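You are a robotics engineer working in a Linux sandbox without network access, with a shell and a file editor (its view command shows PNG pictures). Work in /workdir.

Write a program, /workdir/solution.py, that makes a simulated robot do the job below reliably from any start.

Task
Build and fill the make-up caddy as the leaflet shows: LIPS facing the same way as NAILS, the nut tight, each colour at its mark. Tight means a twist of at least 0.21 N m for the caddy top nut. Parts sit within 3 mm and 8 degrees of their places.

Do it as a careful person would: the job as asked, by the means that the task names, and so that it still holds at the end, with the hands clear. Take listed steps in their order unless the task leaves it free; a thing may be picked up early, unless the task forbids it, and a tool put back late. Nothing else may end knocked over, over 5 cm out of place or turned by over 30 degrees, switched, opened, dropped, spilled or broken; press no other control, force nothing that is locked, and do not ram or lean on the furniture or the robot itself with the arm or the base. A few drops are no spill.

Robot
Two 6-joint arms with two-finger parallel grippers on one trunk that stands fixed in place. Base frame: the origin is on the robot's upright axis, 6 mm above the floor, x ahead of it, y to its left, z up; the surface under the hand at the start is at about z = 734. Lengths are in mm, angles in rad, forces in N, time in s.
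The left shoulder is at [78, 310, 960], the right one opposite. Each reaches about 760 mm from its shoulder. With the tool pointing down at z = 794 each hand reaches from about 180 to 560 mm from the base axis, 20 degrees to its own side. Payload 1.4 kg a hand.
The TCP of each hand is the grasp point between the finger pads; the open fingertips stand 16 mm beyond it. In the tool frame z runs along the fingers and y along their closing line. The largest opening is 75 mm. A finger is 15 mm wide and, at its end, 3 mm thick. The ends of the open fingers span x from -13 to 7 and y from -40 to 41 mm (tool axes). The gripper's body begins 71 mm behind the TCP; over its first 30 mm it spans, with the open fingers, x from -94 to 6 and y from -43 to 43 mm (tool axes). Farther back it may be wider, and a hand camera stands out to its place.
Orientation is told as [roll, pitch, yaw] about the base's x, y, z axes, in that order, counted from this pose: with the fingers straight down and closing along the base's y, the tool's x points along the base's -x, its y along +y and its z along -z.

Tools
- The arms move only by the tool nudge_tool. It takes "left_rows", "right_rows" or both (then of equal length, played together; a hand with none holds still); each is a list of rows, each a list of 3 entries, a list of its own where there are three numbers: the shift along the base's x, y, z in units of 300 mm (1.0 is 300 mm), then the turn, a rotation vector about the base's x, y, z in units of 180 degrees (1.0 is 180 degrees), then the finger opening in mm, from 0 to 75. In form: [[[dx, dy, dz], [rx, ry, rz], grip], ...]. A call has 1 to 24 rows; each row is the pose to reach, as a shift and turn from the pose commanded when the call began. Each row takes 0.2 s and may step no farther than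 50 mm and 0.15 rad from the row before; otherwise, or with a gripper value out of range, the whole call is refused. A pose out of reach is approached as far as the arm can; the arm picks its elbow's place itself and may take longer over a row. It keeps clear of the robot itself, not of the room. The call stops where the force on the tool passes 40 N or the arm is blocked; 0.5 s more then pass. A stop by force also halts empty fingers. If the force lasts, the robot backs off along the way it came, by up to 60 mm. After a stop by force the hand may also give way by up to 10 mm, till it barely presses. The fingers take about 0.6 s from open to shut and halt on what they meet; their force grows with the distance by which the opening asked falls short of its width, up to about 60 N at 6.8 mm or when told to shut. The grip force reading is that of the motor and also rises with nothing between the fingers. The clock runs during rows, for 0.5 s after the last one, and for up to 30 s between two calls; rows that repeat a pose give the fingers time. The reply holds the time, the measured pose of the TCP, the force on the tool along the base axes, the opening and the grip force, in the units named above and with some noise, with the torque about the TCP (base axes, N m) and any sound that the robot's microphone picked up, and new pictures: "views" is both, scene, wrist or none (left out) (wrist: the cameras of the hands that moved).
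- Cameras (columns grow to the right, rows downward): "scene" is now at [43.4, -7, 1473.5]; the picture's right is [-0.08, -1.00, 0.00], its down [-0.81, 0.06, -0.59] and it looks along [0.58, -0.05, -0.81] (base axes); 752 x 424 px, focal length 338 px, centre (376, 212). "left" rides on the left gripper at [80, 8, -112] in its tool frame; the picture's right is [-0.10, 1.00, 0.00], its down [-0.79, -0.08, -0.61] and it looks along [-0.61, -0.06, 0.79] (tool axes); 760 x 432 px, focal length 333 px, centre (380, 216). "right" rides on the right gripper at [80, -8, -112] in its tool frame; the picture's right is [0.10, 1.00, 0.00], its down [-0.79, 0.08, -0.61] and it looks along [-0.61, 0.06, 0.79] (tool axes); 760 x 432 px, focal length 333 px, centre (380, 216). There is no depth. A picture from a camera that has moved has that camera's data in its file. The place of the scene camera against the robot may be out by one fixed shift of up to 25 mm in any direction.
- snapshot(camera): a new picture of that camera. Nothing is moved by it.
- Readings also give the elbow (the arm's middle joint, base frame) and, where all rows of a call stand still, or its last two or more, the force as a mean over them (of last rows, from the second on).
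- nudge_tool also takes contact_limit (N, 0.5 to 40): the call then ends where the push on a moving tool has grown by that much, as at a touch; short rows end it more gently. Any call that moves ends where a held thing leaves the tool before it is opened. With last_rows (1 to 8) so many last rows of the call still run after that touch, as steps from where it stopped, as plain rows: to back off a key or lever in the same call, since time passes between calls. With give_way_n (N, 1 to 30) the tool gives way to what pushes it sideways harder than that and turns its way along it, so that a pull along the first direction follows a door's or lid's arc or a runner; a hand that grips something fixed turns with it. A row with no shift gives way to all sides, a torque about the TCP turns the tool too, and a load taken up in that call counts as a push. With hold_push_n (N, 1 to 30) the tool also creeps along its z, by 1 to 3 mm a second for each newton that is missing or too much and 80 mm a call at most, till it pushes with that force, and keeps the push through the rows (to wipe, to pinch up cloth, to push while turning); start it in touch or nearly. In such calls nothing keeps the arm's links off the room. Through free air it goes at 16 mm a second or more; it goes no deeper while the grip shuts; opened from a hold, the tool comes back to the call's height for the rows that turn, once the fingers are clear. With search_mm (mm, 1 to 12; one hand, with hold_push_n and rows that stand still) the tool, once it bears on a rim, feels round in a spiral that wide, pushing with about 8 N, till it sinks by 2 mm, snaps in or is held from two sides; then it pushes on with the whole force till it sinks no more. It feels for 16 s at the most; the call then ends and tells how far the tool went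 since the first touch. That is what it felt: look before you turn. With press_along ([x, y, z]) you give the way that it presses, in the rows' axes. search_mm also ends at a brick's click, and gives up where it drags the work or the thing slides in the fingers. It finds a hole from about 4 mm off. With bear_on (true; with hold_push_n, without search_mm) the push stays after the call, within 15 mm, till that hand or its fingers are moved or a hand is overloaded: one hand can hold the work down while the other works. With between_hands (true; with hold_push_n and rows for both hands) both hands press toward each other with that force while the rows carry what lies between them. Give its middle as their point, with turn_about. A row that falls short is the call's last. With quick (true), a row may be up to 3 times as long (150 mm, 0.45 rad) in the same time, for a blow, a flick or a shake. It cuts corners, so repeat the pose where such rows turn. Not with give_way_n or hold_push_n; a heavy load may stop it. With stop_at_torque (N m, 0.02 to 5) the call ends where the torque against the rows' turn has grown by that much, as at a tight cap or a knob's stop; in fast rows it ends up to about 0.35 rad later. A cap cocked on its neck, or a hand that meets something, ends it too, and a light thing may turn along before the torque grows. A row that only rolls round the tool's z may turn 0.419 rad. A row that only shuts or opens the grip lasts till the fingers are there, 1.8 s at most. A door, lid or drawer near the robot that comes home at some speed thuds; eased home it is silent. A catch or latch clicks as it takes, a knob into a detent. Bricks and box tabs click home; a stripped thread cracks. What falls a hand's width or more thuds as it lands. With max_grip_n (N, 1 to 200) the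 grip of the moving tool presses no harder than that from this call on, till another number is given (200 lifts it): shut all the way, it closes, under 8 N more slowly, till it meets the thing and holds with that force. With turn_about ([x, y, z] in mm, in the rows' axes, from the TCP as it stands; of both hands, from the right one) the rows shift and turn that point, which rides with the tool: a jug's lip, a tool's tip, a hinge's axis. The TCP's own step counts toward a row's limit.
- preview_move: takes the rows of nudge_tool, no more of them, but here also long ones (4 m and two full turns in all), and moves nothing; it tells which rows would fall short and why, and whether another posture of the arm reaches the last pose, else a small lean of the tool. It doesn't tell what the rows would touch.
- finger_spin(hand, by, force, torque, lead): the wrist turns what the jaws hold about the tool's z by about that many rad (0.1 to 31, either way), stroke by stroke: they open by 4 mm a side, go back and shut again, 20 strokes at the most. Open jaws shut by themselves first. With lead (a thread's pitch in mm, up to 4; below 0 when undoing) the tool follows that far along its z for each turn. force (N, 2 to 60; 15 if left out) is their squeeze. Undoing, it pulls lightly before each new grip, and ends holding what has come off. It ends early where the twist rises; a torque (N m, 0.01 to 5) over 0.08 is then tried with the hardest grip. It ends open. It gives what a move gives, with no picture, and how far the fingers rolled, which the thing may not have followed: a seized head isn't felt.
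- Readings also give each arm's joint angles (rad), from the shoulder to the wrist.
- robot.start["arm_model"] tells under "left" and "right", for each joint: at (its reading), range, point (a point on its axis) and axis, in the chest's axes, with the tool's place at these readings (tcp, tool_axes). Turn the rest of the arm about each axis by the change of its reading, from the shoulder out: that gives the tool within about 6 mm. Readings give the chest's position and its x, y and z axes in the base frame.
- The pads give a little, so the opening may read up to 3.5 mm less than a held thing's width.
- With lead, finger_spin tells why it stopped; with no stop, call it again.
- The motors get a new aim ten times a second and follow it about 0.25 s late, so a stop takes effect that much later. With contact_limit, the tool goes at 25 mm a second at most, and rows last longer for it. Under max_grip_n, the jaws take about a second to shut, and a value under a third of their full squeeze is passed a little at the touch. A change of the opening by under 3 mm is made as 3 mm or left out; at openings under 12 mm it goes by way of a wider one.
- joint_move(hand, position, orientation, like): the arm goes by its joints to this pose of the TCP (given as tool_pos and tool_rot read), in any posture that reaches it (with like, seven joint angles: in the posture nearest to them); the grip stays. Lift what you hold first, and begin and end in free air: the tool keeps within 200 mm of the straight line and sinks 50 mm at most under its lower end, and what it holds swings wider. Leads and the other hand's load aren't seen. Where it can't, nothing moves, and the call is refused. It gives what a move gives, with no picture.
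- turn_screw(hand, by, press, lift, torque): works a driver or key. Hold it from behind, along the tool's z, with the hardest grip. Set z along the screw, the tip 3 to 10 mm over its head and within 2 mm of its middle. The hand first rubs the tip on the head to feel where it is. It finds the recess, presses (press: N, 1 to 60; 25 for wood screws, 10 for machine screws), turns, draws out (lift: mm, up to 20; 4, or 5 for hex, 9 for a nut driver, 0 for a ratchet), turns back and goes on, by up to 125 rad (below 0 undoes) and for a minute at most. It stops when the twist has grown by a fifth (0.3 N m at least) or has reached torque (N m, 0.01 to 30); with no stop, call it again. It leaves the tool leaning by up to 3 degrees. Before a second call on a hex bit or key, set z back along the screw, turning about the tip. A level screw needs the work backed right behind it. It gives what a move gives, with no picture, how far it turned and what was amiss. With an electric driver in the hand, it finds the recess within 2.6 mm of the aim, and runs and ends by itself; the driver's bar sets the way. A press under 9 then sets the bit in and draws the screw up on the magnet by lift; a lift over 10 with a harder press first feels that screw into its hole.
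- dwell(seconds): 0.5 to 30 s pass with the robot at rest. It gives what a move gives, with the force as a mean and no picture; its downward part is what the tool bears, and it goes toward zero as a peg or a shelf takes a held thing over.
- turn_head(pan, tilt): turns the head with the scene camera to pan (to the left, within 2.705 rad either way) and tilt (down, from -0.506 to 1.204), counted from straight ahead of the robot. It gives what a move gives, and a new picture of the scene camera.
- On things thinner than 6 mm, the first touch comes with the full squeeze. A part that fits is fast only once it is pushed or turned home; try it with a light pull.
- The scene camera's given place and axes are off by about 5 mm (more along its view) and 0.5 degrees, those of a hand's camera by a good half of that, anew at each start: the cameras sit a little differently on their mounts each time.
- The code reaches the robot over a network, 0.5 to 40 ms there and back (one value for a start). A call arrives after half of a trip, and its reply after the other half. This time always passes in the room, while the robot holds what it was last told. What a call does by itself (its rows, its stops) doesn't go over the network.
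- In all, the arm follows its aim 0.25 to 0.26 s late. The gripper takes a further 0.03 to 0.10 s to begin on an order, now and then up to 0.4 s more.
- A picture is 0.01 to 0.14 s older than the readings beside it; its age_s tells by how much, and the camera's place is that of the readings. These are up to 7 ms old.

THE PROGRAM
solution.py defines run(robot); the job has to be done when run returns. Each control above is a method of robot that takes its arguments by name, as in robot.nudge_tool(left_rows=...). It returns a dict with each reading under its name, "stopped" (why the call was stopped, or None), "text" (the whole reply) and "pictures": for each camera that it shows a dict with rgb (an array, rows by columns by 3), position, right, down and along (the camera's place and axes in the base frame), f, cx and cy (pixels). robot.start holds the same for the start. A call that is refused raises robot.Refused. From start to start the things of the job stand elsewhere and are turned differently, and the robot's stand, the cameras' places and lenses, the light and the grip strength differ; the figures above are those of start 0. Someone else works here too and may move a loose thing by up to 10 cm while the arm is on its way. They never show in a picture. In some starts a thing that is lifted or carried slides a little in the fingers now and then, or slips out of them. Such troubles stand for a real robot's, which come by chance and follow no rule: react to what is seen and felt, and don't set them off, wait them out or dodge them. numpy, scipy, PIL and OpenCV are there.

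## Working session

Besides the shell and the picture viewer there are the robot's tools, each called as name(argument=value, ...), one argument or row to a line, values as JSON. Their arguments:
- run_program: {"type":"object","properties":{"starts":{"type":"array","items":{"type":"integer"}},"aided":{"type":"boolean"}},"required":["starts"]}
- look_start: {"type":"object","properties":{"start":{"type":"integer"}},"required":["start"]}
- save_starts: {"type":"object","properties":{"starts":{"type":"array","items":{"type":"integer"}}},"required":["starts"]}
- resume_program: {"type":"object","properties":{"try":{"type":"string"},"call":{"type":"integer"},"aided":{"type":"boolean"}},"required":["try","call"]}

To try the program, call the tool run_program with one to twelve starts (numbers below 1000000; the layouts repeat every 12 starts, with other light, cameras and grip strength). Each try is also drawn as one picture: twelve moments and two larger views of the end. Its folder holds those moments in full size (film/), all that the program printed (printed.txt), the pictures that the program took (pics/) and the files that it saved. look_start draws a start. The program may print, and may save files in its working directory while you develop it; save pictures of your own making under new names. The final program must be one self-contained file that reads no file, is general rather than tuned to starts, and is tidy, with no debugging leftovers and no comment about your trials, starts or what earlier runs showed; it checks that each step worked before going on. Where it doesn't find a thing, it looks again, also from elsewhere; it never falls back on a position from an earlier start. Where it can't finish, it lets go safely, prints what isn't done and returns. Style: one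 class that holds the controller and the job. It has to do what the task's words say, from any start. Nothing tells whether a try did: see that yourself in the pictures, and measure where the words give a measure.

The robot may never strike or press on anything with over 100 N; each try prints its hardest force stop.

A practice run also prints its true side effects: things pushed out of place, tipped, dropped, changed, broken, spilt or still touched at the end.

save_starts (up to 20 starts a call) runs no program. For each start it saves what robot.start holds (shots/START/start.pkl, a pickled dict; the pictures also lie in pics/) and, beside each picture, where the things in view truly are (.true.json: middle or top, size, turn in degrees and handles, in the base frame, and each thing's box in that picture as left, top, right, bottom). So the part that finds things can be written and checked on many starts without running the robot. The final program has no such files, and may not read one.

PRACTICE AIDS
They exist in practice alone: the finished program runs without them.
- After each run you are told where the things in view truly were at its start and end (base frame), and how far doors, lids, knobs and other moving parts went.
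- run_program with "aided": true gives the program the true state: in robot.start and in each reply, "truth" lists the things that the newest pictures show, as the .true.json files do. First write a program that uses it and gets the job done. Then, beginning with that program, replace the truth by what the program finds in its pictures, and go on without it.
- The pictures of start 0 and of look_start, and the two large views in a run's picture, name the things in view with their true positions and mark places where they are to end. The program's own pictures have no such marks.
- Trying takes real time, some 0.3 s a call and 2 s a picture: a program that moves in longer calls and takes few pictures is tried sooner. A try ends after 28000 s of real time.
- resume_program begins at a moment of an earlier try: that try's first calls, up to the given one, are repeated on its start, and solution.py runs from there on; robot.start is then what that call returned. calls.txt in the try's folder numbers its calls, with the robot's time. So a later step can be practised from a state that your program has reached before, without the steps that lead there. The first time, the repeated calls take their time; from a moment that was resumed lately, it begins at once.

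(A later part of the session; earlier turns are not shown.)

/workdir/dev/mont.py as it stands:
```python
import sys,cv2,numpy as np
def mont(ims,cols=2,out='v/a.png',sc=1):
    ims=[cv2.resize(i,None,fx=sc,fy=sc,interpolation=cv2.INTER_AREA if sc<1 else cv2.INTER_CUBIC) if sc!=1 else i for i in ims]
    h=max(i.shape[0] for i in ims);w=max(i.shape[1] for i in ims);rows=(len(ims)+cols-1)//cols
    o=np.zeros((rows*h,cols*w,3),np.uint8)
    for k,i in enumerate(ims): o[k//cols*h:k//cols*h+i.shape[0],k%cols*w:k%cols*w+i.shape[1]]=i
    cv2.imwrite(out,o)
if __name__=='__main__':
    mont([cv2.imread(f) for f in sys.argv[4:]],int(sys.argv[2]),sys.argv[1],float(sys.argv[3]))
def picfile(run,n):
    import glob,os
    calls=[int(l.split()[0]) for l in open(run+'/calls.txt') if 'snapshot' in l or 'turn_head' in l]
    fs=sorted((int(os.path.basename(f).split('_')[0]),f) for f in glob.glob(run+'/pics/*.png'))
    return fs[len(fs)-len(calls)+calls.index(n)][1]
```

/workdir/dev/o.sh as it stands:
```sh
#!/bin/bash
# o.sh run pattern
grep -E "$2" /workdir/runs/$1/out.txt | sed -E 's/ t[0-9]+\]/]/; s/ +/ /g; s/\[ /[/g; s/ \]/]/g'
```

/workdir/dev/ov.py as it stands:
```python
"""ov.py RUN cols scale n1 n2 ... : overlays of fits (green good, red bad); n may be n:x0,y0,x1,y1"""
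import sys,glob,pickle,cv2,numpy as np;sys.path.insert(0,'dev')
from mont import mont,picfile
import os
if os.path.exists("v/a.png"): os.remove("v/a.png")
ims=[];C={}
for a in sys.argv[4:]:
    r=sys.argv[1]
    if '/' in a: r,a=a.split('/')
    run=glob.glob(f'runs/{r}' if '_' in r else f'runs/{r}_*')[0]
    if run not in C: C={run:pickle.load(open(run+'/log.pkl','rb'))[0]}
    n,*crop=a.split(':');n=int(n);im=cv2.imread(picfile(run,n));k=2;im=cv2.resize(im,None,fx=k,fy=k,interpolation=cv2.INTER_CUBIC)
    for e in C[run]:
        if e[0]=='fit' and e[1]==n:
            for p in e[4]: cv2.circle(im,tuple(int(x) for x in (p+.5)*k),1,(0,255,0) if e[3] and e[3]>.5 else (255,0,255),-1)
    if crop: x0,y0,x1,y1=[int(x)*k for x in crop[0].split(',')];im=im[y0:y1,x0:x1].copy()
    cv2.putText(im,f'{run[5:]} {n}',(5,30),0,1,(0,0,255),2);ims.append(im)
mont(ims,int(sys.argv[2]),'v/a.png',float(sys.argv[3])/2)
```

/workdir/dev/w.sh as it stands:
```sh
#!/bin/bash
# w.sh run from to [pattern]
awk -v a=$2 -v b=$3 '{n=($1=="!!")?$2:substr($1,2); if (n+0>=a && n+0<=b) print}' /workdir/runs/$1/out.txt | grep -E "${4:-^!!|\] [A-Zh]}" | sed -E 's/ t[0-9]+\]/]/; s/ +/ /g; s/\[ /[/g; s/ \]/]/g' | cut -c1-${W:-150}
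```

View /workdir/v/a.png

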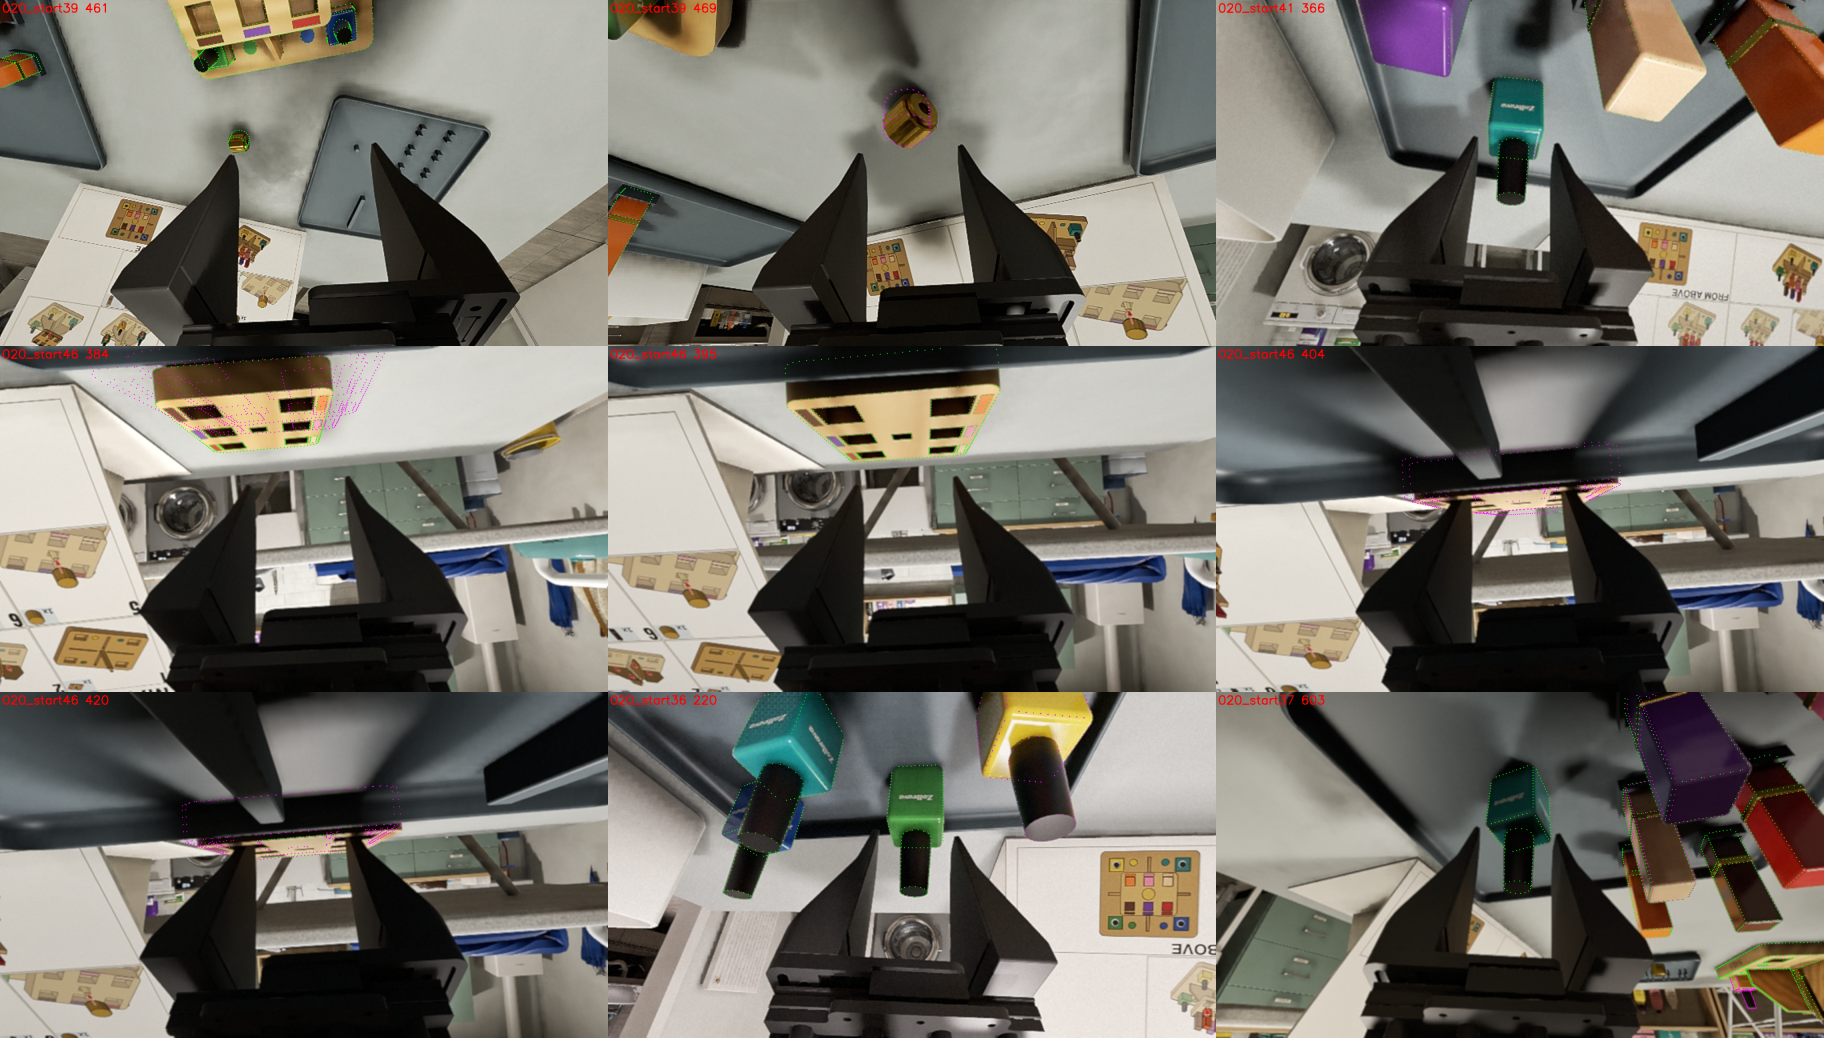

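```bash
cd /workdir && dev/w.sh 020_start37 903 934 'TAKE|TOOK|purple|tier|base|WATCH|WORK' | cut -c1-110; dev/o.sh 020_start37 'TURN|TAKE (base|tier|nut)|hunt base|INSERTED'| cut -c1-130; python3 dev/ov.py 020_start37 3 0.8 918 922 924 926 928 930; for r in 36 38 40 41 42 43 44 45; do dev/o.sh 020_start$r 'hunt (base|tier)' | awk '{n=substr($1,2)+0; if (n>70) print}' | cut -c1-90; dev/o.sh 020_start$r 'RESISTS True'; done
```

```text
[903] . r purple lipstick q0.54 e0.58 p0.95 sh0.87 s3.1 d0.7 r0.3 
[906] . r purple lipstick q0.71 e0.89 p0.90 sh0.48 s6.8 d1.4 r0.2 
[907] TOOK True 19.2 [-0.7 0.6 1.8 0.6 2. 1.2]
[908] HOVER purple lipstick [1 -1]
[911] . r tier q0.81 e0.81 p0.88 sh0.34 s1.3 d2.1 r0.2 
[911] . r purple lipstick q0.84 e0.86 p0.92 sh0.60 s2.1 d1.3 r2.0 
[912] . l base q0.85 e0.85 p0.63 sh0.48 s1.1 d0.3 r0.1 
[912] . l tier q0.92 e0.95 p0.89 sh0.74 s2.6 d0.4 r0.2 
[912] . l purple lipstick q0.93 e0.95 p0.93 sh0.50 s1.9 d0.6 r0.3 
[912] WATCH [-2.6 6.5 41.] [10.7 8.5 1.2] inhand [-0.1 0.1 1.8 0.7 1.3 -0.9] 19.2
[916] . r tier q0.76 e0.77 p0.89 sh0.37 s1.5 d2.2 r0.4 
[916] . r purple lipstick q0.76 e0.77 p0.69 sh0.49 s2.1 d0.6 r0.4 
[916] WATCH [-3.5 3.3 20.4] [7.7 8.2 -0.5] inhand [-0.5 0.3 2.2 0.8 1. -0.8] 19.2
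[918] WORK True [1. -1.7 -0.5] [-0.1 -0.2 0.2] F [0.0, 0.0, 3.3]
[919] WORK True [1.4 -1.7 -0.3] [-0.1 0.3 0.4] F [0.2, 1.4, 2.4]
[920] . r tier q0.80 e0.81 p0.85 sh0.44 s1.4 d1.8 r0.3 
[920] WATCH [-0.2 -1. 0.] [0.1 0.3 0.1] inhand [-0.5 0.3 2.2 0.8 1. -0.8] 19.2
[923] INSERTED purple lipstick True
[924] . r tier q0.91 e0.91 p0.84 sh0.28 s0.7 d0.8 r0.1 
[924] . r purple lipstick q0.44 e0.90 p0.10 sh0.68 s1.7 d1.6 r2.0 BAD
[924] . r purple lipstick q0.44 e0.90 p0.10 sh0.68 s1.8 d1.7 r2.1 BAD
[926] . r tier q0.81 e0.81 p0.82 sh0.81 s0.8 d1.2 r0.5 
[926] . r base q0.80 e0.81 p0.91 sh0.14 s1.8 d0.3 r0.3 
[926] . r purple lipstick q0.41 e0.86 p0.13 sh0.75 s2.8 d1.0 r3.2 BAD
[926] . r purple lipstick q0.42 e0.87 p0.13 sh0.75 s2.7 d1.0 r3.2 BAD
[928] . r tier q0.77 e0.78 p0.88 sh0.73 s1.1 d1.4 r0.2 
[928] . r base q0.79 e0.80 p0.60 sh0.20 s1.9 d0.4 r0.3 
[928] . r purple lipstick q0.39 e0.86 p0.10 sh0.78 s2.1 d5.9 r2.0 BAD
[928] . r purple lipstick q0.40 e0.87 p0.10 sh0.78 s2.1 d5.8 r1.7 BAD
[928] LOST purple lipstick [271. 99.7 843.2] yaw 162.9 tilt 0.4
[928] SITS purple lipstick False 0.4 [0. -0. -0.] [0. -0. -0.]
[932] . l tier q0.85 e0.86 p0.67 sh0.83 s1.5 d1.5 r0.2 
[932] . l base q0.78 e0.82 p0.66 sh0.35 s3.4 d0.9 r0.2 
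[934] . l tier q0.73 e0.74 p0.72 sh0.57 s1.9 d1.8 r0.2 
[934] . l base q0.87 e0.94 p0.60 sh0.17 s4.3 d0.9 r0.2 
[4] hunt base True 0.98 [514.9 -241.9 738.7] yaw -78.8 tilt 0.0
[58] TAKE base right [495.8 -250.6 744.6] yaw -79.2 tilt 0.1 tilt 20 [3.8 -0. 73.6]
[85] TAKE base left [320.6 -180.8 744.8] yaw -79.0 tilt 0.1 tilt 20 [-3.8 0. 73.6]
[114] TURN 60 [269.1 76.6 744.6] yaw -79.3 tilt 0.0 [0. 9. 1.6 0.3 0. 4.2 0. 9. 0. 2.3 0. 1.4 1.2 0. 1.4 0.5]
[114] TAKE base right [269.1 76.6 744.6] yaw -79.3 tilt 0.0 tilt 20 [3.8 -0. 73.6]
[137] TURN 0 [269.8 75.8 744.6] yaw -19.4 tilt 0.0 [0. 9. 1.6 0.2 0. 3.6 0. 9. 0. 2.3 0. 1.4 1.2 0. 1.4 0.5]
[166] INSERTED divider True
[167] TURN -180 [270.7 75. 744.4] yaw -19.3 tilt 0.1 [0. 0.3 4.2 9. 0. 2.3 0. 9. 2.3 0. 1.4 0.3 0. 1.4 0.3]
[167] TAKE base right [270.7 75. 744.4] yaw -19.3 tilt 0.1 tilt 20 [3.8 -0. 73.6]
[190] TURN -90 [273.2 75. 744.5] yaw -110.4 tilt 0.1 [0. 0.3 3.9 9. 0. 1. 0. 9. 2.3 0. 1.4 0.3 0. 1.4 0.3]
[190] TAKE base right [273.2 75. 744.5] yaw -110.4 tilt 0.1 tilt 10 [3.9 -0. 103.3]
[212] TURN 0 [274.1 74.5 744.4] yaw 159.5 tilt 0.1 [0. 0.2 4. 9. 0. 0.7 0. 9. 2.3 0. 1.4 0.3 0. 1.4 0.3]
[238] INSERTED divider True
[264] INSERTED divider True
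[290] INSERTED divider True
[291] TURN -180 [274.6 73.9 744.2] yaw 159.7 tilt 0.1 [0. 0.6 0. 9. 0. 2.3 0. 1.4 1.1 0. 1.4 0.4]
[291] TAKE base right [274.6 73.9 744.2] yaw 159.7 tilt 0.1 tilt 0 [0. 4. 113.]
[315] TURN -90 [277.8 74.5 744.8] yaw 68.7 tilt 0.0 [0. 0. 0. 9. 0. 2.3 0. 1.4 1.2 0. 1.4 0.4]
[315] TAKE base left [277.8 74.5 744.8] yaw 68.7 tilt 0.0 tilt 0 [0. 4. 113.]
[338] TURN 0 [275.9 70.8 744.6] yaw -20.8 tilt 0.2 [0. 0.2 0. 9. 0. 2.3 0. 1.4 1.1 0. 1.4 0.4]
[362] INSERTED green varnish True
[463] INSERTED blue varnish True
[493] INSERTED yellow varnish True
[494] TURN 150 [277.2 72. 744.9] yaw -21.1 tilt 0.1 [0. 5.1 2.4 0. 1.4 0. 0. 1.4 0.]
[494] TAKE base left [277.2 72. 744.9] yaw -21.1 tilt 0.1 tilt 0 [0. 4. 113.]
[516] hunt base False 0.8 
[516] hunt base True 0.81 [275.2 69.7 744.7] yaw 8.0 tilt 0.0
[516] TURN 120 [275.2 69.7 744.7] yaw 8.0 tilt 0.0 [0. 7.1 2.4 0. 1.4 0. 0. 1.4 0.]
[516] TAKE base left [275.2 69.7 744.7] yaw 8.0 tilt 0.0 tilt 0 [0. 4. 113.]
[537] hunt base False 0.78 
[537] hunt base True 0.79 [276.1 68.4 744.7] yaw 30.5 tilt 0.1
[537] TURN 30 [276.1 68.4 744.7] yaw 30.5 tilt 0.1 [0. 9. 2.3 0. 1.5 0. 0. 1.5 0.]
[537] TAKE base left [276.1 68.4 744.7] yaw 30.5 tilt 0.1 tilt 0 [0. 4. 113.]
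[555] TURN 75 [277.5 64.5 744.8] yaw 58.4 tilt 0.1 [0. 7. 2.3 0. 1.4 0. 0. 1.4 0.]
[555] TAKE base left [277.5 64.5 744.8] yaw 58.4 tilt 0.1 tilt 0 [0. 4. 113.]
[577] hunt base False 0.82 
[577] hunt base True 0.79 [293.1 67.9 744.] yaw 65.1 tilt 0.1
[577] TAKE base right [293.1 67.9 744.] yaw 65.1 tilt 0.1 tilt 0 [0. 4. 113.]
[595] TURN 0 [263.3 83.2 744.9] yaw 66.5 tilt 0.2 [0. 9. 2.3 0. 1.6 0. 0. 1.4 0.]
[633] INSERTED teal varnish True
[634] TURN -90 [263.2 83.1 745.] yaw 66.8 tilt 0.3 [0. 2.3 0. 1.4 1.4 0. 1.4 0.8]
[634] TAKE base left [263.2 83.1 745.] yaw 66.8 tilt 0.3 tilt 0 [0. 4. 113.]
[658] hunt base False 0.69 
[658] hunt base False 0.69 
[661] hunt base False 0.46 
[663] hunt base False 0.74 
[663] hunt base True 0.75 [268. 67.2 744.9] yaw 50.0 tilt 0.0
[665] TURN -75 [268.1 66.6 744.6] yaw 50.1 tilt 0.0 [0. 2.3 0. 1.4 0.6 0. 1.4 0.8]
[665] TAKE base right [268.1 66.6 744.6] yaw 50.1 tilt 0.0 tilt 0 [-0. -4. 113.]
[690] hunt base False 0.68 
[690] hunt base True 0.67 [266.1 70.7 745.3] yaw 16.4 tilt 0.1
[690] TURN -45 [266.1 70.7 745.3] yaw 16.4 tilt 0.1 [0.6 2.3 0. 1.4 0.5 0. 1.4 0.8]
[690] TAKE base right [266.1 70.7 745.3] yaw 16.4 tilt 0.1 tilt 0 [-0. -4. 113.]
[709] hunt base False 0.62 
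[709] hunt base False 0.62 
[713] hunt base False 0.76 
[713] hunt base True 0.78 [263.9 74.4 744.8] yaw -2.6 tilt 0.1
[715] TURN -15 [264.5 74.3 744.5] yaw -2.9 tilt 0.1 [0. 2.3 0. 1.4 0.9 0. 1.4 0.9]
[715] TAKE base right [264.5 74.3 744.5] yaw -2.9 tilt 0.1 tilt 0 [-0. -4. 113.]
[735] TURN 0 [263.2 75.2 744.9] yaw -16.7 tilt 0.2 [0.2 2.3 0. 1.4 1. 0. 1.4 0.9]
[735] TAKE tier left [674. 131.2 761.5] yaw 110.9 tilt 12.9 tilt 50 [-55.3 34.3 24.4]
[765] INSERTED tier True
[766] TAKE nut right [488.8 -14.8 748.7] yaw 15.1 tilt 0.8 tilt 0 [1. -1.7 22.]
[894] INSERTED brown lipstick True
[923] INSERTED purple lipstick True
[480] RESISTS True [0.16, -0.1, 0.49] [4.9 27.9 -7.4 -5.6 11.6 -63.5] 26.0
[609] RESISTS True [0.27, -0.14, 0.36] [7.2 25.6 -3.5 -5.5 13.4 -58.] 26.3
[311] hunt base False 0.23 
[315] hunt base False 0.76 
[315] hunt base True 0.77 [295.5 9.7 737.6] yaw 176.6 tilt 0.1
[363] hunt base False 0.81 
[363] hunt base True 0.8 [294.6 9.1 737.7] yaw 178.7 tilt 0.1
[506] RESISTS True [0.4, 0.12, 0.43] [3.3 23.2 1.6 -8.4 11.1 -60.8] 26.2
[267] hunt base True 0.92 [339.8 38.3 744.2] yaw 43.8 tilt 0.0
[520] RESISTS True [0.16, -0.04, 0.41] [7.8 20. 4.4 -11.3 2.2 -57.7] 26.2
[269] hunt base False 0.25 
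[273] hunt base False 0.16 
[277] hunt base True 0.87 [317.8 27.1 745.] yaw -61.8 tilt 0.1
[551] RESISTS True [0.47, 0.04, 0.41] [2.8 24.5 -2.3 -9. 8.8 -60.8] 26.2
[330] hunt tier True 0.88 [441.6 73.1 764.3] yaw 55.7 tilt 30.0
[453] RESISTS True [0.38, 0.11, 0.36] [3.7 21.7 -2.8 -5.2 9.5 -58.1] 26.3
[443] RESISTS True [0.05, 0.06, 0.31] [4. 29.4 -7.7 -5.7 12.3 -59.1] 26.2
[562] RESISTS True [0.15, 0.0, 0.37] [6.2 28.9 -6.9 -3.6 9.4 -64.4] 26.0Traceback (most recent call last):
  File "/workdir/dev/ov.py", line 12, in <module>
    n,*crop=a.split(':');n=int(n);im=cv2.imread(picfile(run,n));k=2;im=cv2.resize(im,None,fx=k,fy=k,interpolation=cv2.INTER_CUBIC)
                                                ~~~~~~~^^^^^^^
  File "/workdir/dev/mont.py", line 14, in picfile
    return fs[len(fs)-len(calls)+calls.index(n)][1]
                                 ~~~~~~~~~~~^^^
ValueError: 918 is not in list
```

```bash
cd /workdir && python3 dev/ov.py 020_start37 3 0.7 924 926 516 020_start40/311 020_start42/269 020_start43/330; dev/w.sh 020_start37 505 516 'TOOK|WORK' | sed 's/array//; s/np.float64//'; dev/w.sh 020_start37 385 463 'WATCH|WORK|HOVER|!!|LOST|hunt|base' | cut -c1-100 | head -24; dev/w.sh 020_start40 305 315 'base|WATCH|WORK'; dev/w.sh 020_start42 264 277 'base|WATCH|WORK'
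```

```text
[505] WORK True ('[0. -1.3 0.3] [-0.1 -0.6 -2.4]', ([0. , 0.3, 2.5]), (0.31)) F [0.6, 0.3, -2.6]
[506] WORK True ('[-1.7 0.9 0.4] [0.2 -0.4 -0.4]', ([-0.2, 0.6, 2.5]), (0.52)) F [-1.3, 1.5, -3.0]
[507] WORK True ('[-2.3 1.5 0.7] [0.4 -0.1 -0.7]', ([0. , 0.4, 2.5]), (0.55)) F [-4.4, 2.6, -2.2]
[508] WORK True ('[-5.5 2.9 3.6] [1.1 0.8 2.3]', ([0.5, -0. , 2.5]), (0.61)) F [-4.0, 0.8, -4.5]
[509] WORK True ('[-5.3 0.9 3.5] [0.6 0.9 0.6]', ([1.9, -1.1, 2.5]), (0.41)) F [-4.0, 2.3, -1.0]
[510] WORK True ('[-4.9 0.7 3.5] [0.7 0.8 1.2]', ([3.3, -1.5, 2.5]), (0.36)) F [-5.3, 3.2, 2.3]
[511] WORK True ('[-4.4 0.6 3.7] [0.5 0.6 1.4]', ([4.5, -1.9, 2.5]), (0.25)) F [-5.8, 2.1, 1.2]
[385] . r base q0.81 e0.83 p0.60 sh0.19 s2.2 d1.2 r0.4 
[385] WATCH [3.2 3.2 21.6] [6.8 -6.8 0.1] inhand [0.4 -0. -0.3 -0.2 -0.3 -1.4] 15.6
[387] WORK True [-15.2 -16. 12.3] [-3.4 2.2 -0.6] F [0.3, -0.6, 4.2]
[388] . r base q0.72 e0.73 p0.89 sh0.21 s1.8 d2.1 r0.1 
[388] WATCH [-16.4 -15.7 13.6] [-3.5 2.3 -0.5] inhand [0.4 -0. -0.3 -0.3 -0.3 -1.4] 15.6
[390] HOVER blue varnish [-1 1]
[392] . r base q0.76 e0.76 p0.89 sh0.18 s0.9 d0.6 r0.3 
[393] . l base q0.94 e0.95 p0.86 sh0.47 s1.0 d0.2 r0.2 
[393] hunt pink lipstick False 0.48 
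[393] hunt purple lipstick False 0.81 
[393] hunt purple lipstick True 0.82 [370.1 -574.2 750.2] yaw -12.5 tilt 0.0
[393] WATCH [1.2 2.3 43.8] [-5.9 -6.9 0.7] inhand [0.3 -0. -0.2 -0.3 -0.1 -1.5] 15.6
[397] . r base q0.58 e0.60 p0.60 sh0.17 s2.3 d0.9 r0.3 
[397] WATCH [3.4 -1.2 19.5] [-6.7 -7. 0.1] inhand [0.2 -0. -0.1 -0.3 -0.1 -1.5] 15.6
[400] . r base q0.70 e0.71 p0.60 sh0.17 s1.1 d0.4 r0.2 
[400] WATCH [4.6 -2.2 21.7] [-6.9 -7.2 -0.1] inhand [0.2 -0. -0.1 -0.3 -0.1 -1.5] 15.6
[401] . r base q0.70 e0.71 p0.60 sh0.17 s0.8 d0.2 r0.0 
[401] WATCH [4.5 -2.2 21.7] [-6.9 -7.2 -0.1] inhand [0.2 -0. -0.1 -0.3 -0.1 -1.5] 15.6
[403] WORK True [-7.9 4.2 11.7] [0.5 1.2 -0.7] F [1.4, -0.2, 7.7]
[404] . r base q0.71 e0.72 p0.60 sh0.21 s1.5 d1.4 r0.0 
[404] WATCH [-8.1 4.8 13.1] [0.6 1.3 -0.6] inhand [0.2 -0. -0.1 -0.3 -0.1 -1.5] 15.6
[406] HOVER blue varnish [1 -1]
[408] . r base q0.94 e0.95 p0.90 sh0.15 s1.1 d1.0 r0.2 
[409] . l base q0.94 e0.95 p0.91 sh0.47 s1.1 d0.4 r0.1 
[305] WORK True [0.3 -0.3 0.3] [0.1 0. -0.2] F [-0.1, 0.9, 3.0]
[306] WORK True [-1.9 0.3 0.3] [-0.2 0.1 -0.2] F [0.7, 0.4, 1.6]
[307] . r base q0.57 e0.58 p0.85 sh0.17 s1.8 d1.9 r0.2 
[307] WATCH [-0.8 -0.9 0.5] [-0.2 0.2 -0.] inhand [-0.2 0.1 2.2 0. -0.3 -0.3] 15.4
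[311] . r base q0.40 e0.77 p0.19 sh0.23 s0.8 d0.8 r0.1 BAD
[311] . r base q0.39 e0.76 p0.19 sh0.23 s1.6 d0.6 r0.2 BAD
[311] hunt base False 0.23 
[315] hunt base False 0.76 
[315] . l base q0.77 e0.78 p0.91 sh0.75 s1.0 d30.1 r3.2 
[315] hunt base True 0.77 [295.5 9.7 737.6] yaw 176.6 tilt 0.1
[265] . r base q0.64 e0.65 p0.60 sh0.14 s1.9 d1.5 r0.2 
[265] WATCH [4.3 3.4 22.2] [7.1 -7.2 -0.1] inhand [0.9 0.2 0.1 0.9 -0. 1.7] 15.6
[267] WORK True [1.4 0.3 -0.4] [-0.2 -0. 0.2] F [-0.8, -2.1, 5.1]
[268] WORK True [0.8 0.2 -0.2] [-0.2 -0.2 0.3] F [-0.3, -1.0, 1.8]
[269] . r base q0.33 e0.59 p0.30 sh0.13 s1.2 d0.6 r0.2 BAD
[269] . r base q0.34 e0.60 p0.30 sh0.15 s0.8 d0.3 r0.4 BAD
[269] hunt base False 0.25 
[269] WATCH [-0.1 -0.3 0.4] [-0.2 -0.3 -0.1] inhand [0.9 0.2 0.1 0.9 -0. 1.7] 15.6
[273] hunt base False 0.16 
[277] . l base q0.87 e0.89 p0.77 sh0.69 s2.0 d8.7 r8.1 
[277] hunt base True 0.87 [317.8 27.1 745.] yaw -61.8 tilt 0.1
```

View /workdir/v/a.png

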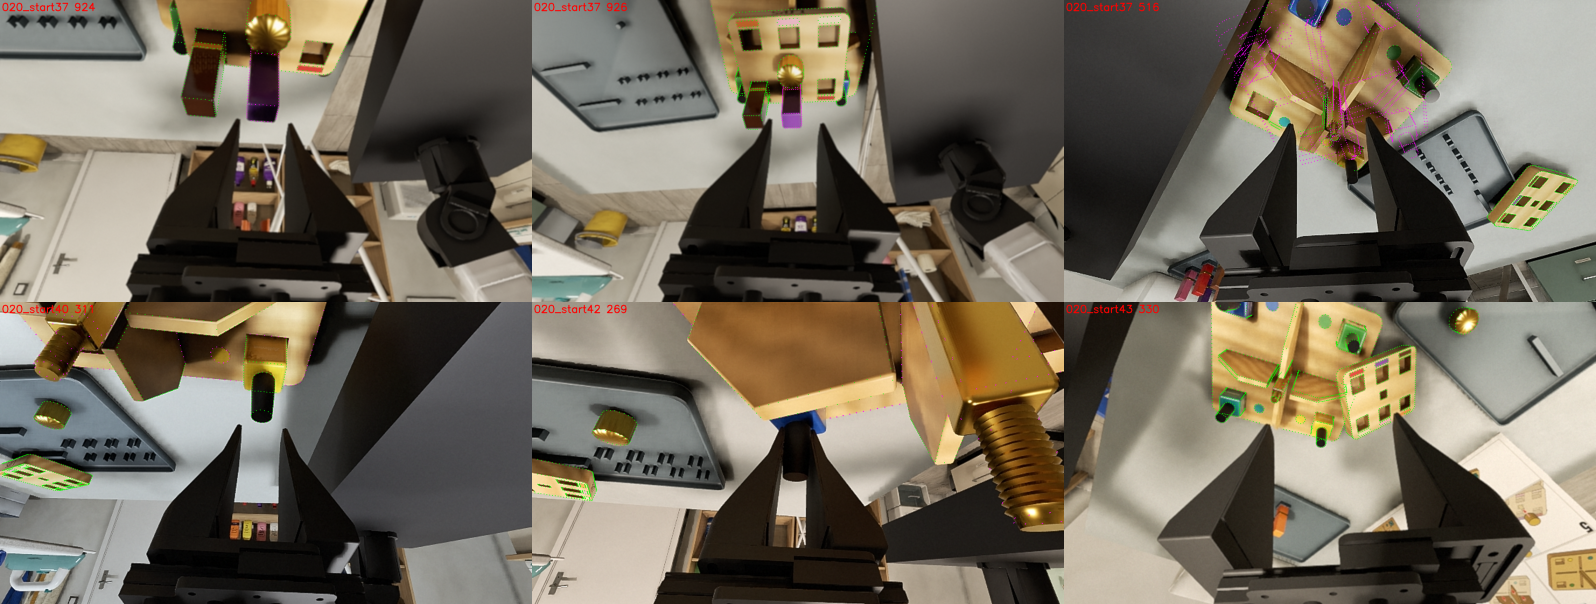

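```bash
cd /workdir; wc dev/src/*.py; cat dev/b.sh
```

```text
   218   1230   8514 dev/src/p1.py
   225   1816  12574 dev/src/p2.py
   271   1790  14849 dev/src/p3.py
   510   3120  27840 dev/src/p4.py
   188   1291  11259 dev/src/p5.py
   182   1132   9733 dev/src/p6.py
    76    468   4163 dev/src/p7.py
    73    451   4235 dev/src/p8.py
   139    673   6576 dev/src/p9.py
    91    778   6465 dev/src/wrap.py
  1973  12749 106208 total
#!/bin/bash
# b.sh [final]
cd /workdir; cat dev/src/p[0-9].py > dev/core.py; if [ "$1" = final ]; then cp dev/core.py solution.py; else cat dev/core.py dev/src/wrap.py $@ > solution.py; fi; python3 -m py_compile solution.py
```

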